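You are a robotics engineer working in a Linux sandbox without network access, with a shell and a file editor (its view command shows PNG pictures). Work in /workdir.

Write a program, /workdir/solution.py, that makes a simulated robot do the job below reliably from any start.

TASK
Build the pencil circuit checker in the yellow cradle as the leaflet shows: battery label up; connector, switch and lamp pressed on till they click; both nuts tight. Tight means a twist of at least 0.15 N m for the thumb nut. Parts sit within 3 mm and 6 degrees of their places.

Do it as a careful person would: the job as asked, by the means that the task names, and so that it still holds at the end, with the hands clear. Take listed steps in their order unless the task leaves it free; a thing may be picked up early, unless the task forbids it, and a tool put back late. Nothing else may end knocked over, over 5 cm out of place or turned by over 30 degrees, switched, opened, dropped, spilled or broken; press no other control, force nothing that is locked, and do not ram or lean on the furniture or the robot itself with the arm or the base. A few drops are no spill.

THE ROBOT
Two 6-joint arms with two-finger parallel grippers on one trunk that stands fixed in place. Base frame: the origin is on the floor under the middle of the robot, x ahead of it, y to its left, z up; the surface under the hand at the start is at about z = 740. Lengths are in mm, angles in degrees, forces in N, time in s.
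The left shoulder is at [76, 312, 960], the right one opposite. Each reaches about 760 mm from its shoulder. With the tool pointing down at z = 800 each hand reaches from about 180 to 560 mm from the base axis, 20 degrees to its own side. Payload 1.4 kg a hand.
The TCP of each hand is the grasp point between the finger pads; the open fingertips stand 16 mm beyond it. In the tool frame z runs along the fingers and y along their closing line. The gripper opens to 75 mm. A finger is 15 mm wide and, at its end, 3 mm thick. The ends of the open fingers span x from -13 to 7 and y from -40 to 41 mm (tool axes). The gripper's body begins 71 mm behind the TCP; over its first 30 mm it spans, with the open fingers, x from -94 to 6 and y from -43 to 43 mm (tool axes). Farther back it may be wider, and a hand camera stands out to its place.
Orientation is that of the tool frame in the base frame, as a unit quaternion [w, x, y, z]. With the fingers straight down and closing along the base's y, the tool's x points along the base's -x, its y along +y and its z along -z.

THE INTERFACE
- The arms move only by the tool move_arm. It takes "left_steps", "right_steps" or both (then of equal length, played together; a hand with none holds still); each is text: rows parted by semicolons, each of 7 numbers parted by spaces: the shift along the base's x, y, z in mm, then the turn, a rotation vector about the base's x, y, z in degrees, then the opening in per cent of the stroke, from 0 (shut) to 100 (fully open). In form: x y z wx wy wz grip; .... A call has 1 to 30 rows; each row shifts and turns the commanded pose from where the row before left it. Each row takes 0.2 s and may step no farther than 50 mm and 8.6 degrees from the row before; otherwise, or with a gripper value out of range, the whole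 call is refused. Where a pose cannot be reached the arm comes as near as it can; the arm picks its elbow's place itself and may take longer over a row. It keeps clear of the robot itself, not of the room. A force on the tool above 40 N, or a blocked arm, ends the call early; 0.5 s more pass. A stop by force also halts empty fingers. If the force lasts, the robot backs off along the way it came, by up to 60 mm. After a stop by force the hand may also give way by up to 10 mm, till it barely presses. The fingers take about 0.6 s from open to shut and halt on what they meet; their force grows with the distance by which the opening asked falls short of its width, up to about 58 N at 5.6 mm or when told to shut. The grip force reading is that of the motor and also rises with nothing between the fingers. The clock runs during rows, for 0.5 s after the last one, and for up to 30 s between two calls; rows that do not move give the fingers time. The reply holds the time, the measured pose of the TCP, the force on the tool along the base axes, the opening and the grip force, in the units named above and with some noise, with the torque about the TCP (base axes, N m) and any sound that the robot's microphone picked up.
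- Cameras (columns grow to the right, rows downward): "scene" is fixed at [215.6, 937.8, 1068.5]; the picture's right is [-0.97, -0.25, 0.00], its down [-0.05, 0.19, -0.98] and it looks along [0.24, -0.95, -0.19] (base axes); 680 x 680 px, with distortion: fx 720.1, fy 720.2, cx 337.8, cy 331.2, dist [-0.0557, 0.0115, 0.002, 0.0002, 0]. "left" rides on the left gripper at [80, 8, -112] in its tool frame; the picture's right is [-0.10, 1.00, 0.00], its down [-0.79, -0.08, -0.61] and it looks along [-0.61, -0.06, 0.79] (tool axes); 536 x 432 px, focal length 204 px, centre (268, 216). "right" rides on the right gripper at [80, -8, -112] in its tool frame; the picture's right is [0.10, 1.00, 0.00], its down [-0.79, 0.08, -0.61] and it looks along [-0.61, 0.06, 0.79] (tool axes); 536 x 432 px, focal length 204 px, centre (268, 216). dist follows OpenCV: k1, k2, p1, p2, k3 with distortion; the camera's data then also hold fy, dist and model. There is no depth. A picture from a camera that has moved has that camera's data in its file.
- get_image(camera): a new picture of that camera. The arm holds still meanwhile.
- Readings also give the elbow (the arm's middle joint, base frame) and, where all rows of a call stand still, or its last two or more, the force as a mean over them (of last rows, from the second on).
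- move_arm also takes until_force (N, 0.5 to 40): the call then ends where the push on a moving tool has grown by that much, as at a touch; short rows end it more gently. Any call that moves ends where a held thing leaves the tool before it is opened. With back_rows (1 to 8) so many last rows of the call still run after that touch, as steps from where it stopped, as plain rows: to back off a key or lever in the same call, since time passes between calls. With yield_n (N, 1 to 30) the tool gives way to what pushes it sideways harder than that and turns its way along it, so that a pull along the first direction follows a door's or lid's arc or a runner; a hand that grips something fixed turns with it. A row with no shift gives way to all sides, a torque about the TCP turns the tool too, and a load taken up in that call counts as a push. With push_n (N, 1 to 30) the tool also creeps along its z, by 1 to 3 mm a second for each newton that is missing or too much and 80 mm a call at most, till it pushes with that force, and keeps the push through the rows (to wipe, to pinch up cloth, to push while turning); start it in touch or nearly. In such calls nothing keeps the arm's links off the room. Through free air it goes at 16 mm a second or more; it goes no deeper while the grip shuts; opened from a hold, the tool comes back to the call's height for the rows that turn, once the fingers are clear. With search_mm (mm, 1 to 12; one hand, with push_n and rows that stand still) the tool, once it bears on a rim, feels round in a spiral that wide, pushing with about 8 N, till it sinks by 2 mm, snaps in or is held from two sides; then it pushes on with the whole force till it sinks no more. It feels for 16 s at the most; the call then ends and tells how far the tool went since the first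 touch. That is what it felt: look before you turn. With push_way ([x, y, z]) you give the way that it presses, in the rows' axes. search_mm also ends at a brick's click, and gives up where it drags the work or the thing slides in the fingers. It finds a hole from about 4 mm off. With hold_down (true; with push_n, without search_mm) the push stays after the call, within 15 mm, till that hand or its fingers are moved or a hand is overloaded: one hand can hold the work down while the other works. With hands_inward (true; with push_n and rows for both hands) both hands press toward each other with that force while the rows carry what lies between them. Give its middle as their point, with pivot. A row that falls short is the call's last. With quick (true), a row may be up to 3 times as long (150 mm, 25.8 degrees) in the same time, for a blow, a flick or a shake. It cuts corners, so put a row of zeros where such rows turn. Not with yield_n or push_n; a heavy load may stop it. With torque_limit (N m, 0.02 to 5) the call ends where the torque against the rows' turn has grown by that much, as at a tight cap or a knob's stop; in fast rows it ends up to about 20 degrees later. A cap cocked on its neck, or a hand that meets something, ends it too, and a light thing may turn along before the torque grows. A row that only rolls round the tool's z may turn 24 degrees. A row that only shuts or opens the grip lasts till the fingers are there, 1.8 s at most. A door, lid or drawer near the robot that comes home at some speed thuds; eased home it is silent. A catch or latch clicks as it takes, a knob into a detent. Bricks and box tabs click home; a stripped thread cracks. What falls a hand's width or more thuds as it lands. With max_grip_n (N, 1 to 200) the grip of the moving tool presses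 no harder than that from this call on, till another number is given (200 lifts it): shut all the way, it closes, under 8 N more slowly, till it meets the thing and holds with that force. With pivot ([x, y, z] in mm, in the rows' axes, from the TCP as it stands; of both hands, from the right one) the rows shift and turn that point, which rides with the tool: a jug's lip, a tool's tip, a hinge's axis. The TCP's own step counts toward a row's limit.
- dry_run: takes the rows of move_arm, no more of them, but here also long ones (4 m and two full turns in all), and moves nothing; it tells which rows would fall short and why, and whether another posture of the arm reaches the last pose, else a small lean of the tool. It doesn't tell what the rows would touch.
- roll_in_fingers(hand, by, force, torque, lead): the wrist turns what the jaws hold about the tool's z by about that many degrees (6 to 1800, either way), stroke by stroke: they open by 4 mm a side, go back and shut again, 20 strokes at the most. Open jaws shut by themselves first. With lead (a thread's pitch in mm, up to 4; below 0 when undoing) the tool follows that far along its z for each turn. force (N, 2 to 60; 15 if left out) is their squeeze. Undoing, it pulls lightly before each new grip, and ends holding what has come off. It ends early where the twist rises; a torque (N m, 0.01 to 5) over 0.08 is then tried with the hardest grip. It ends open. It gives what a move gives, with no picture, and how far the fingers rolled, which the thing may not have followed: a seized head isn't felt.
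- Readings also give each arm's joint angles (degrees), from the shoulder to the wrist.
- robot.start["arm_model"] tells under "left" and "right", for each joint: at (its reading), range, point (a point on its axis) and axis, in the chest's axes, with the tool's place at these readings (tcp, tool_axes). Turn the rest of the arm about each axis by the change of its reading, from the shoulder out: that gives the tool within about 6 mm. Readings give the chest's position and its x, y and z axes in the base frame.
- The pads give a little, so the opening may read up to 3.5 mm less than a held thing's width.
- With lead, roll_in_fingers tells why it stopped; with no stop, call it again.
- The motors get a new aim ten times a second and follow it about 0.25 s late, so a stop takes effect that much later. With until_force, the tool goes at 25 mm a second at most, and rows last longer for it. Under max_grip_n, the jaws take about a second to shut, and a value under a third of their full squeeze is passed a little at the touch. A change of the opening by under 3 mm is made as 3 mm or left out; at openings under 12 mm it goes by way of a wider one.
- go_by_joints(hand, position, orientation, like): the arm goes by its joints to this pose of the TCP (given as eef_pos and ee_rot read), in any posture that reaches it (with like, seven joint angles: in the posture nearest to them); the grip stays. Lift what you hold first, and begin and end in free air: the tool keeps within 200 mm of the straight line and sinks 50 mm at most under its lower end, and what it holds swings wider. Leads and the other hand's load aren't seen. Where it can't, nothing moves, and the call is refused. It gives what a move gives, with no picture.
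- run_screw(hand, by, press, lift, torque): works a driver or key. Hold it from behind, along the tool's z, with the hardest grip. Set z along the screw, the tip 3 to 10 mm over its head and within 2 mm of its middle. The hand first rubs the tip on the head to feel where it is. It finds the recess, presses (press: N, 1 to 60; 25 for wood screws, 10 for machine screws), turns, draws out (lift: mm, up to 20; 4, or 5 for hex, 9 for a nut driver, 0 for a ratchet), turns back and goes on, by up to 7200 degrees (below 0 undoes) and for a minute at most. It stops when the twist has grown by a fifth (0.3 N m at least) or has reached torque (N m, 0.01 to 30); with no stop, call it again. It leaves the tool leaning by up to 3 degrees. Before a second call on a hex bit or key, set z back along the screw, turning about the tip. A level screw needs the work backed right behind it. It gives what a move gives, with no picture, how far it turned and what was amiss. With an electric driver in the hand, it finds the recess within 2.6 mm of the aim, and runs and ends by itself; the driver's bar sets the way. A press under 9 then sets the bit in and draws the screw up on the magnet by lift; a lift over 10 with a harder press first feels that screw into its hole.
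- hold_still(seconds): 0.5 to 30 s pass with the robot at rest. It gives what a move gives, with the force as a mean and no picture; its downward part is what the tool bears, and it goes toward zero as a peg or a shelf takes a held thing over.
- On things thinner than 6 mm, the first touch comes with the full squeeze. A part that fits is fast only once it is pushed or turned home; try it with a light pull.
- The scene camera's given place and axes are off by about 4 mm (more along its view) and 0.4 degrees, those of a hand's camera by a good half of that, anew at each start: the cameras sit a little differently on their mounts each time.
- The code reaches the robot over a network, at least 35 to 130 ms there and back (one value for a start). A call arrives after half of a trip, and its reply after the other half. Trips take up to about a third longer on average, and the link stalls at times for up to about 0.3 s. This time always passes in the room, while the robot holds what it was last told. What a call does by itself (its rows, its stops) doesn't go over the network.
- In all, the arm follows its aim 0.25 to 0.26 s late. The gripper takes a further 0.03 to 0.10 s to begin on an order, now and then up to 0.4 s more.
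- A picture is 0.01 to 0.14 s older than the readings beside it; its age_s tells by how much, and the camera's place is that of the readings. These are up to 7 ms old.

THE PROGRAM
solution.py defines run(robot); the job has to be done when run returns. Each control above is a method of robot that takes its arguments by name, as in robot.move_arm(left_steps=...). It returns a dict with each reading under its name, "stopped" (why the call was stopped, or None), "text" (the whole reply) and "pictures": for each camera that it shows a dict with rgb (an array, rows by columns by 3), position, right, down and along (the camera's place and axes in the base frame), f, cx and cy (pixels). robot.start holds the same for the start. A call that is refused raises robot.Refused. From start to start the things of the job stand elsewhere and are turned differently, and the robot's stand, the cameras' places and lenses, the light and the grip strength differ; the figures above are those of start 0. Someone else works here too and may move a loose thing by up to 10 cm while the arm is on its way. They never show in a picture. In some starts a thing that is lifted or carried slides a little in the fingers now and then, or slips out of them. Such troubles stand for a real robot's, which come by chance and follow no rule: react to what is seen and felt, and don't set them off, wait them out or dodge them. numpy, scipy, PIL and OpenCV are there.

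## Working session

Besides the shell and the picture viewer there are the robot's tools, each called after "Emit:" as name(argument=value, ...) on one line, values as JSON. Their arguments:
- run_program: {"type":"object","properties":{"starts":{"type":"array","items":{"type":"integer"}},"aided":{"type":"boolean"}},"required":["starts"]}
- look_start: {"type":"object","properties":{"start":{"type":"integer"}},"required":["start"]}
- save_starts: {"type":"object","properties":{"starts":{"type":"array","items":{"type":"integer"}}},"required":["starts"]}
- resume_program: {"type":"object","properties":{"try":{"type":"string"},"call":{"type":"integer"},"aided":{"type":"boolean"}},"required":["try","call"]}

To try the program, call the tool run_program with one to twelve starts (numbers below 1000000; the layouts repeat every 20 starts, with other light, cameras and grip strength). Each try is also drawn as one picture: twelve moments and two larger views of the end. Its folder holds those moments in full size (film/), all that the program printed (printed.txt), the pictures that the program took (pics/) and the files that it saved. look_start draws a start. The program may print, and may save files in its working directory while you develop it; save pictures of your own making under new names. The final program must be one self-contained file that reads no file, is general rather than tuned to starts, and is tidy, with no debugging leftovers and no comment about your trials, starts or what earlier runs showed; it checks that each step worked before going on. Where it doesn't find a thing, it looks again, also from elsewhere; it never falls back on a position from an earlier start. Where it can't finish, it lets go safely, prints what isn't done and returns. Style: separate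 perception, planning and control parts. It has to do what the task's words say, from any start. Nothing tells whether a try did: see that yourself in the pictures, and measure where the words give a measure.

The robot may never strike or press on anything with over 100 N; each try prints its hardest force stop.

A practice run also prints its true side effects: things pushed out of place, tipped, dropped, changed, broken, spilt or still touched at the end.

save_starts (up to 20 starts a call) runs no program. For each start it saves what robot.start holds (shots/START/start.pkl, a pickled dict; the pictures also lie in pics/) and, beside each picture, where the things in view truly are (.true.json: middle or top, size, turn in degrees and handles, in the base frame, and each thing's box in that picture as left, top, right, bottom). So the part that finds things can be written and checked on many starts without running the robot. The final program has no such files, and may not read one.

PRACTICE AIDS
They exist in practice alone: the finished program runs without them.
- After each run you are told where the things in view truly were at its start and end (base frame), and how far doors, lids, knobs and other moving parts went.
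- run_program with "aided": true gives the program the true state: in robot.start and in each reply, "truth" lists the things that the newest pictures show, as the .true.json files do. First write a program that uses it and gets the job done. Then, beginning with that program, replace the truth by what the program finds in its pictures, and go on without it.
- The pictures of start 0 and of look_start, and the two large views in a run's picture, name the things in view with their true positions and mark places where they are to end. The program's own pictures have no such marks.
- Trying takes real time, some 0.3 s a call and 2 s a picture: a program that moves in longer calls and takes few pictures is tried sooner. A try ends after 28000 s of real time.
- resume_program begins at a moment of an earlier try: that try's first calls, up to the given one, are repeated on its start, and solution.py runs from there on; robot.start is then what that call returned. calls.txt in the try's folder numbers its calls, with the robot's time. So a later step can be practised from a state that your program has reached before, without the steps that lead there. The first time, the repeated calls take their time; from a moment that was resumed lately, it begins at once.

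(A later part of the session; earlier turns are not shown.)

```bash
cd /workdir && ls && wc -l src/*.py && cat dev/exp_strat.py && ls runs | tail -8
```

```text
__pycache__
build.sh
dev
pics
runs
shots
solution.py
src
start0
tab.py
tr.sh
v
  141 src/a_geom.py
  186 src/b_models.py
  160 src/c_view.py
  166 src/d_mat.py
  159 src/e_find.py
   47 src/e_world.py
  120 src/f_arm.py
  218 src/g_plan.py
  149 src/h_hand.py
  401 src/i_job.py
 1747 total

def run(robot):
    job=Job(robot); mid=job.glimpse_cradle(); far=mid[0]>450; hand=job.hands[0 if far else 1]
    job.get_bearings(hand,mid); rng=np.random.default_rng(1)
    T0=pointing_down((0,0,75),0,23*far); OUT={}
    SIDE=np.array([.7,0,0,0,1,1])
    def dither(T,heed):
        q=hand.calibration.solve(T); up=hand.calibration.solve(raised(T,8))-q
        hand.send(hand.steps_through([q+u*up+s*SIDE for u,s in ((1,1),(1,-.75),(1,.6),(1,-.48),(.8,.38),(.6,-.3),(.4,.22),(.2,-.1),(0,0),(0,0))],20),heed=heed)
    def bob(T,heed): hand.move(raised(T,8),T,pace=3,heed=heed)
    for i in range(9):
        for name,fn in (('approach',hand.approach),('dither',dither),('bob',bob)):
            T=moved(T0,np.r_[rng.uniform(-15,15,2),0,0,0,rng.uniform(-5,5)])
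            hand.move(shifted(T,(*rng.uniform(-30,30,2),25)),raised(T,25),raised(T,12),pace=30); hand.look(); row=[]
            for k in range(2):
                fn(raised(T,2.5),.5 if k else .8); hand.look(); row.append(step_between(hand.tool,raised(T,2.5)))
            for lv in (-2,-6.5):
                hand.move(raised(T,lv),pace=3,touching=True); hand.look(); row.append(step_between(hand.tool,raised(T,lv)))
            OUT.setdefault(name,[]).append(row)
    import pickle; pickle.dump(OUT,open('strat.pkl','wb'))
012_start19
013_start19
014_start0
014_start12
014_start7
014_start9
015_start0
015_start19
```

```bash
cd /workdir && cat src/h_hand.py
```

```text
# ======================================================================================
# Control: one hand
# ======================================================================================

TRAVEL_LEVEL = 58.0
JOINT_STIFFNESS = np.radians([150, 350, 300, 20, 14, 10]) * 1000     # N mm per degree
JOINT_SLACK = np.array([0.6, 0.3, 0.3, 1.0, 1.0, 1.0])               # what takes up play and friction
ROW_GRAIN = np.repeat([0.1, 0.01], 3)                                # the robot rounds its rows to this
STILL = np.zeros(6)


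class Trouble(Exception):
    """A step did not go as it should."""


class Hand:
    """Moves one arm in terms of the true pose of its tool, which it keeps track of.

    tool: the true pose.  reading: the pose that the motors tell, in the base frame.
    aim: the reading that the arm would settle at if nothing held it back.
    held: the thing in the fingers, in the tool's frame.
    """

    def __init__(self, robot, side):
        self.robot, self.side = robot, side
        self.kinematics = Kinematics(robot.start, side)
        self.calibration = Calibration(self.kinematics, pose((0, 0, TABLE_LEVEL - TABLE_IN_BASE)))
        self.mount = nominal_mount(side)
        self.angles = np.zeros(6)
        self.held, self.touching, self.parked = None, False, False
        self.failures = []
        self._read(robot.start)
        self.aim, self.asked_opening = self.reading, self.opening

    def _read(self, reply):
        self.reply = reply
        self.opening = reply[self.side + "_gripper_width"]
        self.force = np.array(reply.get(self.side + "_mean force", reply[self.side + "_ft_force"]))
        self.torque = np.array(reply[self.side + "_ft_torque"])
        self.clicked = any(sound in str(reply.get("heard")) for sound in ("snap", "click"))
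        turn = Rotation.from_quat(np.roll(reply[self.side + "_ee_rot"], -1)).as_matrix()
        self.reading = pose(reply[self.side + "_eef_pos"], turn)
        angles = self.kinematics.solve(self.reading)
        self.calibration.stir(angles - self.angles)
        self.angles, self.tool = angles, self.calibration.true_pose(angles)

    @property
    def shoulder(self):
        return apply(self.calibration.base, self.kinematics.points[0])

    def spare(self, tools):
        return self.calibration.spare(tools)

    def photograph(self):
        return self.robot.get_image(camera=self.side)["pictures"][self.side]

    def look(self):
        """A view from the hand's camera, which also tells where the tool truly is."""
        view = View(self.photograph())
        view.camera = self.tool @ self.mount
        register(view)
        if view.registered:
            self.tool = view.camera @ inv(self.mount)
            if not self.touching:
                self.calibration.learn(self.angles, self.tool)
        view.screens = gripper_bodies(self.tool, self.opening)
        return view

    def send(self, steps, openings=None, touching=False, heed=1.0, **options):
        """Runs rows of steps in the base frame and tells whether a torque limit ended them.

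        heed: the share of what a free arm ends off its aim that is taken to last, not to be chance.
        """
        steps = np.diff(np.round(np.cumsum([STILL, *steps], axis=0) / ROW_GRAIN), axis=0) * ROW_GRAIN
        openings = np.clip(np.broadcast_to(self.asked_opening if openings is None else openings, len(steps)),
                           0, FULL_OPENING)
        rows = [" ".join(f"{value:.2f}" for value in (*step, 100 * opening / FULL_OPENING))
                for step, opening in zip(steps, openings)]
        for first in range(0, len(rows), 30):
            self._read(self.robot.move_arm(**{self.side + "_steps": "; ".join(rows[first:first + 30])}, **options))
            stopped = self.reply["stopped"] or next((key for key in self.reply if "out of reach" in key), None)
            if stopped:
                break
        aim = self.reading if stopped else functools.reduce(moved, steps, self.aim)
        self.aim = aim if touching else moved(aim, heed * step_between(aim, self.reading))
        self.asked_opening, self.touching = openings[-1], touching
        if stopped and not ("torque_limit" in options and "torque" in stopped):
            raise Trouble(stopped)
        return bool(stopped)

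    def steps_through(self, postures, pace, turn=8.4):
        """The rows that lead through sets of joint angles."""
        readings = [self.aim] + [self.kinematics.chain(angles)[0] for angles in postures]
        steps = []
        for before, after in zip(readings, readings[1:]):
            step = step_between(before, after)
            count = int(max(norm(step[:3]) / pace, norm(step[3:]) / turn)) + 1
            steps += [step / count] * count
        return steps

    def move(self, *tools, pace=8.0, turn=8.4, **options):
        return self.send(self.steps_through(map(self.calibration.solve, tools), pace, turn) + [STILL], **options)

    def approach(self, target, heed=1.0):
        """Comes down to a pose near by, each joint from the same side as ever, so that it lands alike."""
        angles = self.calibration.solve(target)
        above = self.calibration.solve(raised(target, 6)) - angles
        back = np.where(above < -0.02, -1, 1) * np.maximum(np.abs(above), JOINT_SLACK)
        self.send(self.steps_through([angles + share * back for share in (1, 1, 0.6, 0.25, 0, 0)], 12.0), heed=heed)

    def travel(self, target, opening=None):
        """Goes up, across and down to a pose, and sets the opening once it is up."""
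        swing = self.calibration.solve(target) - self.angles
        way = target[:3, 3] - self.tool[:3, 3]
        outline = np.vstack([GRIPPER_CORNERS, corners_of([self.held.body] if self.held else gripper_bodies(pose(), 75))])
        count = int(max(norm(way) / 30, np.abs(swing).max() / 5.5)) + 2
        path = []
        for share in (1 - np.cos(np.linspace(0, np.pi, count))) / 2:
            turn = self.calibration.true_pose(self.angles + share * swing)[:3, :3]
            waypoint = pose(self.tool[:3, 3] + share * way, turn)
            path.append(raised(waypoint, max(0.0, TRAVEL_LEVEL - apply(waypoint, outline)[:, 2].min())))
        rise = path[0][2, 3] - self.tool[2, 3]
        ascent = [raised(self.tool, height) for height in (2, 6, 14, 26, 40) if height < rise] + path[:int(rise > 10)]
        descent = path[-1:] * int(path[-1][2, 3] > target[2, 3] + 5) + [target, target]
        steps = self.steps_through(map(self.calibration.solve, ascent + path + descent), pace=48.0)
        openings = np.full(len(steps), self.asked_opening if opening is None else opening)
        openings[:len(ascent)] = self.asked_opening
        self.parked = False
        self.send(steps, openings)

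    def park(self):
        if not self.parked:
            self.travel(self.calibration.base @ pointing_down((260, 430 if self.side == "left" else -430, 960)))
            self.parked = True

    def set_opening(self, opening, pace=FULL_OPENING, **options):
        count = max(1, int(abs(opening - self.asked_opening) / pace))
        openings = np.r_[np.linspace(self.asked_opening, opening, count + 1)[1:], opening]
        self.send([STILL] * (count + 1), openings, self.touching, **options)

    def lean(self, target, force):
        """Winds up the soft joints so that the tool, held at a pose, pushes with a force."""
        angles = self.calibration.solve(target)
        reading, points, axes = self.kinematics.chain(angles)
        tips = apply(reading, (0, 0, FINGER_TIP - 3))
        windup = np.cross(axes, tips - points) @ force / JOINT_STIFFNESS
        self.send(self.steps_through([angles + windup], 5.0) + [STILL] * 2, touching=True)
```

```bash
cd /workdir && cat src/i_job.py
```

```text
# ======================================================================================
# Control: the job
# ======================================================================================

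TIGHT = 0.25            # N m
NUT_OPENING = 33.0
RUNNING_GRIP = 12.0     # N; a nut that has come home slips in so light a grip


class Step:
    """A part's place on its seat, which is the cradle or a part in it, and its way there.

    entry: how far above its place the part is free of the cradle.
    rest: where, from its place, it gets to without a push or a turn.
    """

    def __init__(self, name, kind, seat, place, yaw, entry, rest=(0, 0, 0)):
        self.name, self.kind, self.seat, self.entry, self.rest = name, kind, seat, entry, np.array(rest, float)
        self.place = pose(place, (0, 0, yaw))

    @property
    def goal(self):
        return self.seat.frame @ self.place

    def ways(self):
        """For each way round in which the part may go in, poses that it passes, last one first."""
        start = shifted(self.goal, self.rest)
        if self.kind is NUT:
            return [[start @ pose(turn=(0, 0, yaw))] for yaw in range(0, 90, 15)]
        return [[self.goal, start]]


def leaflet(cradle, battery):
    near, far = STUDS_X
    return [Step("battery", BATTERY, cradle, (-2.5, 0, 13.7), 0, 9),
            Step("connector", CONNECTOR, battery, (29.8, 0, 0), 0, 16, (3.4, 0, 0)),
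            Step("right pencil", PENCIL, cradle, (30.8, -NOTCH_Y, 19), 0, 6.5),
            Step("left pencil", PENCIL, cradle, (30.8, NOTCH_Y, 19), 0, 6.5),
            Step("far clamp bar", BAR, cradle, (far, 0, 27), 90, 19.5),
            Step("near clamp bar", BAR, cradle, (near, 0, 27), 90, 19.5),
            Step("far thumb nut", NUT, cradle, (far, 0, 40.3), 0, 10.7, (0, 0, 7)),
            Step("near thumb nut", NUT, cradle, (near, 0, 40.3), 0, 10.7, (0, 0, 7)),
            Step("switch", SWITCH, cradle, (SOCKET_X, 15, 20.3), 90, 8, (0, 0, 7)),
            Step("lamp", LAMP, cradle, (SOCKET_X, -15, 20.3), 90, 8, (0, 0, 7))]


class Job:
    def __init__(self, robot):
        self.robot = robot
        self.hands = [Hand(robot, side) for side in ("left", "right")]
        self.bench = Bench()
        self.planner = Planner(self.hands, self.bench)
        self.battery = Thing(BATTERY, pose((-2.5, 0, 13.7)))
        self.steps = leaflet(self.bench.cradle, self.battery)

    def make_way_for(self, hand):
        for other in self.hands:
            if other is not hand:
                other.park()

    def look_at(self, place, distance, swing=0, hands=None):
        """A list of one view of the place, or of none if no hand can get one."""
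        vantage = self.planner.vantage(np.array(place, float), distance, swing, hands)
        if vantage is None:
            return []
        hand, tool = vantage
        self.make_way_for(hand)
        hand.travel(tool, FULL_OPENING)
        return [hand.look()]

    def get_bearings(self, hand, middle):
        """Ties a hand's readings to the mat, given roughly where the cradle is in the base frame."""
        self.make_way_for(hand)
        for back, height in ((50, 105), (80, 130), (20, 90)):
            hand.calibration = Calibration(hand.kinematics, pose(CRADLE_MIDDLE - middle))
            hand.tool = hand.calibration.true_pose(hand.angles)
            self.bench.base = hand.calibration.base
            ahead = max(CRADLE_MIDDLE[0] - back, self.bench.base[0, 3] + 290)
            hand.travel(pointing_down((ahead, 0, height), -hand.shoulder[1] / 15, 5), FULL_OPENING)
            shots = [(hand.photograph(), hand.opening)]
            hand.set_opening(30)
            shots.append((hand.photograph(), hand.opening))
            hand.mount = measure_mount(shots, nominal_mount(hand.side))
            view = View(shots[0][0], hand.tool @ hand.mount)
            register(view)
            view.screens = gripper_bodies(view.camera @ inv(hand.mount), FULL_OPENING)
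            shifts = [(x, y, 0) for x in range(-100, 101, 50) for y in range(-100, 101, 50)]
            (gain, due), shift = max((weigh(Thing(CRADLE, pose(shift)), [view], [(BOARD, pose(shift))]), shift)
                                     for shift in shifts)
            note('bearings', hand.side, view.registered, gain, due, shift, hand.mount[:3, 3])  #D
            if view.registered and gain > 0.6 * due > 0:
                tool = shifted(view.camera, -np.array(shift)) @ inv(hand.mount)
                hand.calibration.learn(hand.angles, tool)
                hand.tool, self.bench.base = tool, hand.calibration.base
                return apply(inv(self.bench.base), CRADLE_MIDDLE) * (1, 1, 0) + middle * (0, 0, 1)
        raise Trouble("the cradle and the mat could not be made out")

    def glimpse_cradle(self):
        level = TABLE_IN_BASE - TABLE_LEVEL
        sightings = [sight_cradle(View(self.robot.start["pictures"][camera]), level) for camera in ("left", "right")]
        middle, _ = max(sightings, key=lambda sighting: sighting[1])
        if middle is None:
            middle, _ = sight_cradle(View(self.robot.start["pictures"]["scene"]), level)
        if middle is None:
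            raise Trouble("no yellow cradle is in sight")
        return middle

    def sweep(self, hand, swing=0):
        """Views of the half of the board on a hand's side."""
        side = np.sign(hand.shoulder[1])
        places = [(-70, 30), (-70, 160), (-70, 280), (85, 280), (85, 160), (85, 30)]
        return [view for x, y in places for view in self.look_at((x, side * y, 0), 225, swing, [hand])]

    def survey(self):
        middle, views = self.glimpse_cradle(), []
        for hand in reversed(self.hands):
            middle = self.get_bearings(hand, middle)
            views += self.sweep(hand)
        self.bench.discover(views, 1.05)
        self.bench.discover_rests(views)

    def search(self, kind):
        """Looks for a missing part: where it was last seen first, then all over the board."""
        def found(views):
            self.bench.forget_vanished(views)
            self.bench.discover(views, least_merit)
            return any(thing.kind is kind for thing in self.bench.loose)

        for swing, least_merit in ((30, 1.05), (-30, 0.9)):
            if kind in self.bench.last_seen:
                place = self.bench.last_seen[kind] * (1, 1, 0)
                if found(self.look_at(place, 210, swing) + self.look_at(place, 210, -swing / 2)):
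                    return
            if any(found(self.sweep(hand, swing)) for hand in sorted(self.hands, key=lambda hand: hand.parked)):
                return
        raise Trouble(f"no {kind.name} is to be found")

    def recheck(self, thing, view, least_merit):
        """Brings a loose thing's pose up to date; it is trouble if it is not where it was."""
        scenery = self.bench.scenery(thing)
        seen, support = refine(thing, [view], scenery)
        gain, due = weigh(seen, [view], scenery)
        note('   recheck', step_between(thing.frame, seen.frame)[[0, 1, 5]], '%.2f %.2f %.0f' % (support, gain / (due + 1), due))  #D
        if gain / (due + 100) + support < least_merit:
            self.bench.forget(thing)
            raise Trouble(f"the {thing.kind.name} is not where it was")
        thing.frame = seen.frame

    def pick(self, thing, transfer):
        hand, grip = transfer.hand, transfer.grip
        thing.frame = transfer.source
        self.make_way_for(hand)
        above = corners_of([thing.body])[:, 2].max() - thing.place[2] + 9
        hand.travel(raised(thing.frame @ grip.tool, above + 18), transfer.opening)
        self.recheck(thing, hand.look(), 0.9)
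        hand.approach(raised(thing.frame @ grip.tool, above))
        self.recheck(thing, hand.look(), 0.75)
        for _ in range(3):
            hand.move(thing.frame @ grip.tool)
            self.recheck(thing, hand.look(), 0.6)
            miss = step_between(hand.tool, thing.frame @ grip.tool)
            note('   at grip', miss)  #D
            if norm(miss[:3]) < 1.2:
                break
        hand.touching = True
        hand.set_opening(max(grip.width - 8, 0), pace=3, max_grip_n=200)
        view = hand.look()
        self.bench.forget(thing)
        if not -4.5 < hand.opening - grip.width < 2:
            raise Trouble(f"the fingers missed the {thing.kind.name}")
        seen, support = refine(thing, [view], self.bench.scenery())
        hand.held = Thing(thing.kind, inv(hand.tool) @ seen.frame)
        note('   gripped', step_between(inv(grip.tool), hand.held.frame), '%.2f' % support, 'moved', step_between(thing.frame, seen.frame)[[0, 1, 5]])  #D

    def watch(self, hand, seat=None):
        """The pose of the thing in a hand from a new picture, which also brings its seat up to date."""
        view = hand.look()
        thing = Thing(hand.held.kind, hand.tool @ hand.held.frame)
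        axes = hand.tool[:3, :3]
        freedom = np.zeros((6, 5))
        freedom[:3, 0], freedom[:3, 1], freedom[3:, 2:] = (0, 0, 2), 0.5 * axes[:, 1], axes * (0.5, 2, 1)
        seen, support = refine(thing, [view], self.bench.scenery(), freedom)
        slide = step_between(thing.frame, seen.frame)
        note('   watch', seen.place, 'in hand', slide, '%.2f' % support)  #D
        if norm(slide[:3]) < 1.2 and norm(slide[3:]) < 2:
            seen.frame = moved(thing.frame, 0.3 * slide)
        hand.held.frame = inv(hand.tool) @ seen.frame
        if seat:
            found, support = refine(seat, [view], self.bench.things(seat) + [seen.body], SLIDING / 10, reaches=(2, 1.5))
            seat.frame = moved(seat.frame, 0.6 * step_between(seat.frame, found.frame))
            note('   seat', found.place, '%.2f %.2f' % (yaw_of(found.frame), support))  #D
        return seen.frame

    def carry(self, hand, target, seat):
        hand.travel(target @ inv(hand.held.frame))
        self.watch(hand, seat)

    def line_up(self, hand, seat, place):
        """Brings the held thing, in free air, to a pose in the frame of its seat."""
        for attempt in range(5):
            hand.approach(seat.frame @ place @ inv(hand.held.frame), 0.5 if attempt else 0.8)
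            miss = step_between(self.watch(hand, seat), seat.frame @ place)
            note('   line up', miss)  #D
            if norm(miss[:2]) < 0.45 + 0.1 * attempt and abs(miss[2]) < 1.5 and norm(miss[3:]) < 1.5:
                return

    def sink(self, hand, target, height):
        """Lowers the held thing to a pose from so far above it.  Returns None, or the height it stuck at."""
        bias = np.zeros(6)
        for level in np.linspace(height, -1, int((height + 1) / 5.5) + 2)[1:]:
            wanted = raised(target, level)
            hand.move(moved(wanted, bias) @ inv(hand.held.frame), pace=3.0, touching=True)
            seen = self.watch(hand)
            miss = step_between(seen, wanted)
            above = apply(seen - wanted, hand.held.kind.corners)[:, 2].max()
            note('   lowered', '%.1f' % level, miss, '%.1f' % above)  #D
            if above > 3.2:
                return level + above
            bias += 0.4 * miss * (1, 1, 0, 1, 1, 1)
        return None if norm(miss[:2]) < 1.4 else 0.0

    def insert(self, hand, seat, place, entry):
        """Lowers the held thing to a pose on its seat, lifting it and trying again when it catches."""
        for offset in (0, 0, 0, 0.7, -0.7, 0, 1.3, -1.3):
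            aim = shifted(place, (offset, 0, 0))
            self.line_up(hand, seat, raised(aim, entry + 2.5))
            entry = self.sink(hand, seat.frame @ aim, entry + 2.5)
            if entry is None:
                return
            note('  CAUGHT at %.1f' % entry)  #D
            hand.move(raised(seat.frame @ aim, entry + 3) @ inv(hand.held.frame), touching=True)
        raise Trouble(f"the {hand.held.kind.name} does not go in")

    def press(self, hand, goal, way, most):
        """Pushes the held thing toward its goal, harder and harder, and tells whether it clicked."""
        target, bias, clicked = goal @ inv(hand.held.frame), np.zeros(6), False
        for force in range(3, most + 1, 3):
            hand.lean(moved(target, bias), force * way)
            if clicked:
                break
            clicked = hand.clicked
            hand.look()
            miss = step_between(hand.tool @ hand.held.frame, goal)
            note('   press', force, miss)  #D
            miss[:3] -= way * (miss[:3] @ way)
            bias += 0.6 * miss
        hand.look()
        hand.move(shifted(target, way * ((hand.tool - target)[:3, 3] @ way)), touching=True)
        self.watch(hand)
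        return clicked

    def let_go(self, hand):
        hand.set_opening(hand.opening + RELEASE_GAP, pace=3)
        self.bench.last_seen[hand.held.kind] = (hand.tool @ hand.held.frame)[:3, 3]
        hand.held = None
        hand.move(raised(hand.tool, 30))

    def fit(self, step, transfer):
        hand, seat = transfer.hand, step.seat
        goal = inv(seat.frame) @ pose(step.goal[:3, 3], transfer.destination[:3, :3])
        start, entry = shifted(goal, step.rest), step.entry - step.rest[2]
        self.carry(hand, raised(seat.frame @ start, entry + 12), seat)
        for attempt in itertools.count():
            self.insert(hand, seat, start, entry)
            if step.kind not in (CONNECTOR, SWITCH, LAMP):
                break
            if self.press(hand, seat.frame @ goal, -unit(step.rest), 33 if step.kind is CONNECTOR else 18):
                start = goal
                break
            hand.move(seat.frame @ start @ inv(hand.held.frame), raised(seat.frame @ start, entry + 3) @ inv(hand.held.frame))
            if attempt == 2:
                raise Trouble(f"the {step.kind.name} does not click home")
        thing = self.battery if step.kind is BATTERY else Thing(step.kind, None)
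        thing.frame = pose((*(hand.tool @ hand.held.frame)[:2, 3], (seat.frame @ start)[2, 3]), (seat.frame @ start)[:3, :3])
        self.let_go(hand)
        view = hand.look()
        if seat is self.battery:
            seat.frame = refine(seat, [view], self.bench.scenery(seat))[0].frame
        seen, support = refine(thing, [view], self.bench.scenery())
        gain, due = weigh(seen, [view], self.bench.scenery())
        note('  FITTED', step.name, step_between(seat.frame @ start, seen.frame), '%.2f %.2f' % (support, gain / (due + 100)))  #D
        thing.frame = seen.frame
        self.bench.fitted.append(thing)

    def straddle(self, hand, nut, grip):
        """Centres the open fingers on a nut on its stud, and measures how high it sits."""
        for _ in range(3):
            seen, support = refine(nut, [hand.look()], self.bench.scenery(nut), np.eye(6)[:, 2:3] * 2)
            nut.frame = moved(nut.frame, 0.6 * step_between(nut.frame, seen.frame))
            miss = step_between(hand.tool, pose(nut.place) @ grip)
            note('   straddle %.1f' % seen.place[2], miss, '%.2f' % support)  #D
            if norm(miss[:3]) < 2.0:
                return
            hand.move(pose(nut.place) @ grip, heed=0.5)

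    def tighten(self, step):
        nut = self.bench.fitted[-1]
        nut.frame = pose((*step.goal[:2, 3], nut.place[2]))
        hand, grip, yaws = self.planner.strokes(nut)
        pace = min(24.0, 3.5 / max(norm(grip[:2, 2]), 0.01))
        note('  strokes', hand.side, grip[:3, 2], yaws[[0, -1]], pace)  #D
        yaws = np.linspace(yaws[0], yaws[-1], int(np.ptp(yaws) / pace) + 2)

        def at(yaw):
            return pose(nut.place, (0, 0, yaw)) @ grip

        self.make_way_for(hand)
        hand.travel(raised(at(yaws[0]), 18), NUT_OPENING)
        hand.look()
        hand.move(at(yaws[0]))
        for _ in range(int(3600 / np.ptp(yaws))):
            self.straddle(hand, nut, pose(turn=(0, 0, yaws[0])) @ grip)
            hand.send([STILL] * 2, 0, touching=True, max_grip_n=RUNNING_GRIP)
            path = [raised(at(yaw), (yaw - yaws[0]) * THREAD_PITCH / 360) for yaw in yaws]
            home = hand.move(*path[1:], turn=25.5, quick=True, touching=True, torque_limit=0.1)
            reached = np.argmin([norm(rot_vector(inv(tool) @ hand.tool)) for tool in path])
            nut.frame = raised(nut.frame, (yaws[reached] - yaws[0]) * THREAD_PITCH / 360)
            hand.send([STILL], NUT_OPENING, touching=True)
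            hand.move(*map(at, yaws[reached::-1]), turn=25.5, quick=True, heed=0.5)
            if home and nut.place[2] < step.goal[2, 3] + 1.5:
                break
        self.straddle(hand, nut, pose(turn=(0, 0, yaws[0])) @ grip)
        hand.send([STILL] * 2, 0, touching=True, max_grip_n=200)
        for yaw in np.arange(yaws[0], max(yaws[-1], yaws[0] - 60), -1.0):
            hand.move(at(yaw), touching=True)
            if abs(hand.torque[2]) > TIGHT or 'crack' in str(hand.reply.get('heard')):
                break
        hand.send([STILL] * 2, NUT_OPENING)
        hand.move(raised(hand.tool, 25))

    def lay_down(self, hand, destination):
        kind, cradle = hand.held.kind, self.bench.cradle
        self.carry(hand, raised(destination, 20), None)
        self.insert(hand, Thing(CRADLE, pose()), destination, 7)
        self.let_go(hand)
        self.bench.discover(self.look_at(destination[:3, 3], 190, hands=[hand]), 1.05)

    def clear_room(self):
        """Moves the parts away that the pencils would come to lie over."""
        room = Obstacles([(PENCIL_ROOM, self.bench.cradle.frame)])
        for thing in list(self.bench.loose):
            if thing.kind is not PENCIL and room.clearance([thing.body], 1) < 1:
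                transfer = self.planner.by_way_of_mat(thing, next(s for s in self.steps if s.kind is thing.kind))
                if transfer:
                    self.pick(thing, transfer)
                    self.lay_down(transfer.hand, transfer.destination)

    def advance(self, step):
        if step.kind is PENCIL:
            self.clear_room()
        if not any(thing.kind is step.kind for thing in self.bench.loose):
            self.search(step.kind)
        things = [thing for thing in self.bench.loose if thing.kind is step.kind]
        for plan, thing in itertools.product((self.planner.straight_in, self.planner.by_way_of_mat), things):
            transfer = plan(thing, step)
            if transfer:
                self.source = transfer.source
                self.pick(thing, transfer)
                if transfer.final:
                    self.fit(step, transfer)
                else:
                    self.lay_down(transfer.hand, transfer.destination)
                return transfer.final
        raise Trouble(f"no hand can take the {step.kind.name}")

    def recover(self):
        for hand in self.hands:
            if hand.held and hand.reply[hand.side + "_grip_force"] > 15 and hand.opening > 3:
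                try:
                    self.lay_down(hand, self.source)
                except Trouble as trouble:
                    print(trouble)
            if hand.held:
                self.let_go(hand)
            elif hand.touching:
                hand.set_opening(hand.opening + 8)
                hand.move(raised(hand.tool, 30))

    def persist(self, action, step):
        for _ in range(6):
            try:
                if action(step) is not False:
                    return
            except Trouble as trouble:
                print(f"{step.name}: {trouble}")
                self.recover()
        print("GAVE UP", step.name)

    def build(self):
        self.survey()
        for step in self.steps:
            note('STEP', step.name)  #D
            self.persist(self.advance, step)
            if step.kind is NUT:
                self.persist(self.tighten, step)
        self.make_way_for(None)


def run(robot):
    Job(robot).build()
```

```bash
cd /workdir && cat src/a_geom.py src/b_models.py
```

```text
"""Builds the pencil circuit checker in its cradle.

The arms' own readings are several degrees off, so every hand picture is registered to the
grid printed on the work mat.  Cradle, fingers and parts are then measured by fitting solid
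models to the picture, and each move is corrected by what the camera sees.

Lengths are in mm and angles in degrees.  A pose is a 4 x 4 matrix.  Unless said otherwise,
poses are in the mat frame: origin in the middle of the mat's surface, z up, x along the cradle
from its sockets to its far stud.
"""
import collections
import functools
import itertools

import cv2
import numpy as np
from scipy.spatial import ConvexHull
from scipy.spatial.transform import Rotation

# ======================================================================================
# Geometry
# ======================================================================================


def rot(vector):
    """Rotation matrix of a rotation vector."""
    return cv2.Rodrigues(np.radians(np.asarray(vector, float)))[0]


def rot_vector(matrix):
    return np.degrees(Rotation.from_matrix(matrix[:3, :3]).as_rotvec())


def pose(place=(0, 0, 0), turn=(0, 0, 0)):
    """Pose from a place and a rotation vector or matrix."""
    result = np.eye(4)
    result[:3, :3] = rot(turn) if np.ndim(turn) == 1 else turn
    result[:3, 3] = place
    return result


def inv(frame):
    return pose(-frame[:3, :3].T @ frame[:3, 3], frame[:3, :3].T)


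def apply(frame, points):
    return np.asarray(points, float) @ frame[:3, :3].T + frame[:3, 3]


def shifted(frame, shift):
    return pose(frame[:3, 3] + shift, frame[:3, :3])


def raised(frame, height):
    return shifted(frame, (0, 0, height))


def moved(frame, step):
    """The pose after a shift and a turn about its own origin, both along the outer axes."""
    return pose(frame[:3, 3] + step[:3], rot(step[3:]) @ frame[:3, :3])


def step_between(start, end):
    return np.r_[end[:3, 3] - start[:3, 3], rot_vector(end[:3, :3] @ start[:3, :3].T)]


def pointing_down(place, yaw=0.0, pitch=0.0):
    """A tool pose with the fingers down, or pitched ahead, and the camera behind them."""
    return pose(place, rot((0, 0, yaw)) @ rot((0, 180 - pitch, 0)))


def yaw_of(frame, axis=0):
    return np.degrees(np.arctan2(frame[1, axis], frame[0, axis]))


def wrap(value, period=360.0):
    return (value + period / 2) % period - period / 2


def norm(vector):
    return float(np.linalg.norm(vector))


def unit(vectors):
    return vectors / np.maximum(np.linalg.norm(vectors, axis=-1, keepdims=True), 1e-9)


class Solid:
    """A convex body of one colour, with its face planes and points along its edges."""

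    def __init__(self, corners, colour, spacing=1.2):
        self.corners = np.array(corners, float)
        self.colour = colour
        hull = ConvexHull(self.corners)
        _, first, face = np.unique(hull.equations.round(3) + 0.0, axis=0, return_index=True,
                                   return_inverse=True)
        self.planes = hull.equations[first]
        samples = []
        for i, neighbours in enumerate(hull.neighbors):
            for k, j in enumerate(neighbours):
                if i < j and face[i] != face[j]:
                    a, b = self.corners[np.delete(hull.simplices[i], k)]
                    count = max(1, int(norm(b - a) / spacing))
                    rest = np.r_[unit(b - a), hull.equations[i, :3], hull.equations[j, :3]]
                    share = (np.arange(count)[:, None] + 0.5) / count
                    samples.append(np.c_[a + share * (b - a), np.tile(rest, (count, 1))])
        self.points, self.ways, self.side_a, self.side_b = np.hsplit(np.vstack(samples), 4)
        self.sharp = (self.side_a * self.side_b).sum(1) < 0.6

    def edges_seen(self, eye, creases):
        """Which edge points lie on the outline or, if wanted, on creases facing the eye."""
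        to_eye = unit(eye - self.points)
        a, b = (to_eye * self.side_a).sum(1), (to_eye * self.side_b).sum(1)
        return (a * b < 0) | (creases & self.sharp & (np.minimum(a, b) > 0.12))

    def entry(self, eye, rays):
        """For each ray, the multiple of it at which it enters the solid (inf if it misses)."""
        slope = self.planes[:, :3].astype(rays.dtype) @ rays.T
        slope[slope == 0] = 1e-9
        reach = (-self.planes[:, :3] @ eye - self.planes[:, 3]).astype(rays.dtype)[:, None] / slope
        enter = np.where(slope < 0, reach, 0).max(0).clip(0)
        leave = np.where(slope > 0, reach, np.inf).min(0)
        return np.where(enter < leave, enter, np.inf)

    def distance(self, points):
        """A lower bound on each point's distance from the solid; negative inside."""
        return (self.planes[:, :3] @ points.T + self.planes[:, 3:]).max(0)


def box(xs, ys, zs, colour, spacing=1.2):
    return Solid(list(itertools.product(xs, ys, zs)), colour, spacing)


def turned(profile, colour, centre=(0, 0), axis=2, sides=20, spacing=1.2):
    """A body of revolution from (height, radius) pairs."""
    angles = np.arange(sides) * 2 * np.pi / sides
    corners = [(centre[0] + r * np.cos(a), centre[1] + r * np.sin(a), h)
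               for h, r in profile for a in angles]
    return Solid(np.roll(corners, axis + 1, axis=1), colour, spacing)


# ======================================================================================
# Models of the kit, the work board and the gripper
# ======================================================================================

GREEN, BLACK, WHITE, RED, BLUE, YELLOW, WOOD, GREY = range(8)

GRID_PITCH = 10.0
HEAVY_LINE_AT = (0.0, 30.0)             # every fifth line from these is heavy
MAT_HALF = np.array([150.0, 330.0])
TABLE_LEVEL = -12.0
TABLE_IN_BASE = 740.0

STUDS_X = (-44.0, 50.0)
STUD_TOP = 42.0
THREAD_PITCH = 1.25
NOTCH_Y = 23.0
SOCKET_X = -88.0


def cradle_solids():
    solids = [box((-103, 60), (-29.7, 29.7), (0, 5), YELLOW),
              box((-103, -73), (0, 29.7), (5, 14), BLACK),
              box((-103, -73), (-29.7, 0), (5, 14), WHITE),
              box((-29.2, -26.3), (-15.8, 15.8), (5, 13.9), YELLOW)]
    for side in (1, -1):
        solids += [box((-26, 18), (13.8 * side, 15.7 * side), (5, 9), YELLOW),
                   box((-60.9, -56.6), (16.1 * side, 29.9 * side), (5, 22), YELLOW),
                   box((23.2, 39.3), (5 * side, 9 * side), (5, 5.05), RED)]
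        solids += [turned([(14, 2.05), (14.05, 2.05)], GREY, (SOCKET_X, y * side), sides=10) for y in (10, 20)]
    for x in STUDS_X:
        solids += [box((x - 9.7, x + 9.7), (-8, 8), (5, 22), YELLOW),
                   turned([(22, 2.95), (STUD_TOP - 0.8, 2.95), (STUD_TOP, 2.2)], GREY, (x, 0), sides=10)]
        for side in (1, -1):
            y = NOTCH_Y * side
            solids += [box((x + 7.7 * side, x + 9.7 * side), (-8, 8), (22, 26.8), YELLOW),
                       box((x - 5, x + 5), (y - 6.9, y + 6.9), (5, 15.5), YELLOW)]
            solids += [box((x - 5, x + 5), (y + 4.7 * lip, y + 6.9 * lip), (15.5, 21.2), YELLOW) for lip in (1, -1)]
    return solids


CRADLE_MIDDLE = np.array([-16.0, 0.0, 8.0])     # of its yellow area
JIG = [box((-71, 28), (30.3, 36.3), (0, 4), WOOD), box((-71, 28), (-36.3, -30.3), (0, 4), WOOD),
       box((-109.3, -103.3), (-22, 22), (0, 4), WOOD), box((60.3, 66.3), (-22, 22), (0, 4), WOOD)]
BOARD = [box(MAT_HALF[0] * np.array([-1, 1]), MAT_HALF[1] * np.array([-1, 1]), (TABLE_LEVEL, 0), GREEN)]

# Room that is left to the leaning leaflet behind the board and to the tubs beside it.
KEEP_OUT = [Solid([(x, y, z) for y in (-320, 240) for x, z in ((186, 25), (303, 255), (400, 25))], WHITE),
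            box((-250, 300), (430, 700), (TABLE_LEVEL, 85), WHITE),
            box((-250, 400), (-700, -460), (TABLE_LEVEL, 85), WHITE)]

UPRIGHT, UPSIDE_DOWN = (0, 0, 0), (180, 0, 0)
ON_SIDES = [(90, 0, 0), (-90, 0, 0)]
ON_ENDS = [(0, 90, 0), (0, -90, 0)]


class Kind:
    """A kind of thing.  Its first solid is the body that the fingers hold, about its origin.

    telltale: the colour by which it is looked for.
    rests: the turns in which it can lie on a level surface.
    twins: the turns that leave it looking and working the same.
    jaws: the axes along which the fingers may close on it.
    handles: the places along its x at which they may do so.
    """

    def __init__(self, name, solids, telltale, rests=(UPRIGHT,), twins=(), jaws=(0, 1, 2), handles=(0,)):
        self.name, self.solids, self.telltale, self.jaws, self.handles = name, solids, telltale, jaws, handles
        self.twins = [pose()] + [pose(turn=turn) for turn in twins]
        self.corners = np.vstack([solid.corners for solid in solids])
        self.radius = np.linalg.norm(self.corners, axis=1).max()
        self.mark = next(solid for solid in solids if solid.colour == telltale).corners.mean(0)
        self.lies = []
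        for rest, yaw in itertools.product(rests, range(0, 360, 15)):
            turn = rot((0, 0, yaw)) @ rot(rest)
            if all(self.angle_between(turn, other) > 10 for other in self.lies):
                self.lies.append(turn)

    def nearest_twin(self, frame, other):
        """The pose that is equivalent to frame and turned most like the other."""
        return frame @ max(self.twins, key=lambda twin: np.sum(frame[:3, :3] @ twin[:3, :3] * other[:3, :3]))

    def angle_between(self, turn, other):
        likeness = max(np.sum(turn[:3, :3] @ twin[:3, :3] * other[:3, :3]) for twin in self.twins)
        return np.degrees(np.arccos(np.clip((likeness - 1) / 2, -1, 1)))

    def resting(self, place, turn, level):
        """Its pose when it lies so turned on a surface at that level."""
        return pose((place[0], place[1], level - (self.corners @ turn[2]).min()), turn)


class Thing:
    def __init__(self, kind, frame):
        self.kind, self.frame = kind, frame

    @property
    def place(self):
        return self.frame[:3, 3]

    @property
    def body(self):
        return self.kind.solids, self.frame


def plug(name, colour, top, telltale):
    pins = [turned([(-14, 0.7), (-12.8, 1.5), (-6, 1.5)], GREY, (x, 0), sides=8) for x in (-5, 5)]
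    return Kind(name, [box((-9.85, 9.85), (-7.85, 7.85), (-5.9, 5.9), colour)] + top + pins, telltale,
                [UPRIGHT, ON_SIDES[0], ON_ENDS[0]], [(0, 0, 180)], jaws=(0, 1))


CRADLE = Kind("cradle", cradle_solids(), YELLOW)
BATTERY = Kind("battery",
               [box((-22.8, 22.8), (-12.9, 12.9), (-8.7, 8.7), BLACK),
                box((-18, 10.7), (-11.2, 11.2), (8.7, 8.75), WHITE),
                box((12, 21.6), (-11.8, -2.8), (8.7, 8.75), RED),
                turned([(22.8, 2.8), (25.6, 2.8)], GREY, (-6.35, 0), axis=0, sides=8),
                turned([(22.8, 4.0), (25.6, 4.0)], GREY, (6.35, 0), axis=0, sides=8)],
               BLACK, [UPRIGHT, UPSIDE_DOWN] + ON_SIDES + ON_ENDS)
CONNECTOR = Kind("connector",
                 [box((-4.2, 4.2), (-12.8, 12.8), (-7, 7), BLACK),
                  box((-3.9, 3.9), (-12.3, -3.1), (7, 7.05), RED),
                  turned([(-4.2, 3.8), (-5.6, 3.8)], GREY, (-6.35, 0), axis=0, sides=8),
                  turned([(-4.2, 2.6), (-5.6, 2.6)], GREY, (6.35, 0), axis=0, sides=8)],
                 BLACK, [UPRIGHT, UPSIDE_DOWN] + ON_SIDES + ON_ENDS, handles=(0, 1.5, 3))
PENCIL = Kind("pencil", [turned([(-86, 4.05), (69, 4.05), (85, 0.4)], WOOD, axis=0, sides=6)],
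              WOOD, twins=[(angle, 0, 0) for angle in range(60, 360, 60)], jaws=(1,),
              handles=(0, -10, -20, -32, -45, 35, 50))
BAR = Kind("clamp bar",
           [box((-31, 31), (-7, 7), (-4.45, 4.45), BLUE), turned([(-4.5, 3.55), (4.5, 3.55)], GREY, sides=12)],
           BLUE, [UPRIGHT, ON_SIDES[0]], [(0, 0, 180), (180, 0, 0), (0, 180, 0)], handles=(0, -17, 17, -25, 25))
NUT = Kind("thumb nut",
           [turned([(-4.9, 11), (4.9, 11)], YELLOW, sides=24), turned([(-9, 6.5), (-4.9, 6.5)], YELLOW, sides=12),
            turned([(-9.05, 3.1), (4.95, 3.1)], GREY, sides=12)],
           YELLOW, [UPRIGHT, UPSIDE_DOWN, ON_SIDES[0]], [(0, 0, angle) for angle in range(30, 360, 30)], jaws=(0, 1))
SWITCH = plug("switch", BLACK, [turned([(5.9, 5), (7.6, 5)], BLACK, sides=12),
                                turned([(7.6, 3.3), (11.8, 3.2)], BLACK, sides=12)], BLACK)
LAMP = plug("lamp", WHITE, [turned([(5.9, 5), (15, 4.8), (16.5, 3.8), (17, 2.3)], RED, sides=12)], RED)
PENCIL_REST = Kind("pencil rest",
                   [box((-5, 5), (-10, 10), (0, 14), WOOD), box((-5, 5), (5.2, 10), (14, 18), WOOD),
                    box((-5, 5), (-10, -5.2), (14, 18), WOOD)], WOOD, twins=[(0, 0, 180)])
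PLUG_REST = Kind("plug rest", [box((-13, 13), (2.6, 8), (0, 10), WOOD), box((-13, 13), (-8, -2.6), (0, 10), WOOD)],
                 WOOD, twins=[(0, 0, 180)])
PENCIL_REST_LEVEL = 14.0
PLUG_REST_LEVEL = 10.0
KIT = {BATTERY: 1, CONNECTOR: 1, PENCIL: 2, BAR: 2, NUT: 2, SWITCH: 1, LAMP: 1}

FULL_OPENING = 75.0
FINGER_TIP = 15.7
# A finger in tool axes: z, its front and back edges in x, and its thickness at the front.
FINGER_SECTIONS = [(FINGER_TIP, 5.5, -6.0, 2.9), (0.0, 7.4, -18.5, 4.1), (-15.0, 7.8, -28.5, 6.6),
                   (-30.0, 7.7, -41.5, 13.3), (-58.0, 8.4, -75.0, 23.6), (-72.0, 8.4, -94.0, 28.0)]
FINGER_RELIEF = (0.3, 0.3, 0.45, 1.25, 1.25, 1.25)
PALM = [box((-96, 12), (-66, 66), (-105, -66), BLACK), box((-82, -6), (-38, 38), (-270, -105), BLACK)]
CAMERA_BODY = [Solid(apply(pose((80, 0, -112), (0, -37.7, 0)), list(itertools.product((-22, 22), (-30, 30), (-26, 2)))),
                     BLACK)]

# The table and the robot's platform, trunk and shoulders, in the robot's base frame.
TABLE = [box((208, 1000), (-750, 750), (700, TABLE_IN_BASE), WHITE, spacing=50)]
TORSO = [box((-300, 176), (-425, 425), (700, 828), GREY, spacing=50),
         turned([(828, 125), (1400, 125)], GREY, sides=10, spacing=50)]
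TORSO += [turned([(828, 70), (1010, 70)], GREY, (60, y), sides=10, spacing=50) for y in (-300, 300)]


def finger_solids(side):
    rings = [[(x, side * y, z) for x, y in ((front, gap), (front, thick), (back, gap), (back, min(thick, 5.0)))]
             for (z, front, back, thick), gap in zip(FINGER_SECTIONS, FINGER_RELIEF)]
    return [Solid(lower + upper, BLACK) for lower, upper in zip(rings, rings[1:])]


FINGERS = {side: finger_solids(side) for side in (1, -1)}


def gripper_bodies(tool, opening):
    return [(FINGERS[side], tool @ pose((0, side * opening / 2, 0))) for side in FINGERS] + [(PALM, tool)]


def corners_of(bodies):
    return np.vstack([apply(frame, solid.corners) for solids, frame in bodies for solid in solids])


GRIPPER_CORNERS = corners_of(gripper_bodies(pose(), 30) + [(CAMERA_BODY, pose())])


def support_level(place):
    return 0.0 if np.all(np.abs(place[:2]) < MAT_HALF) else TABLE_LEVEL
```

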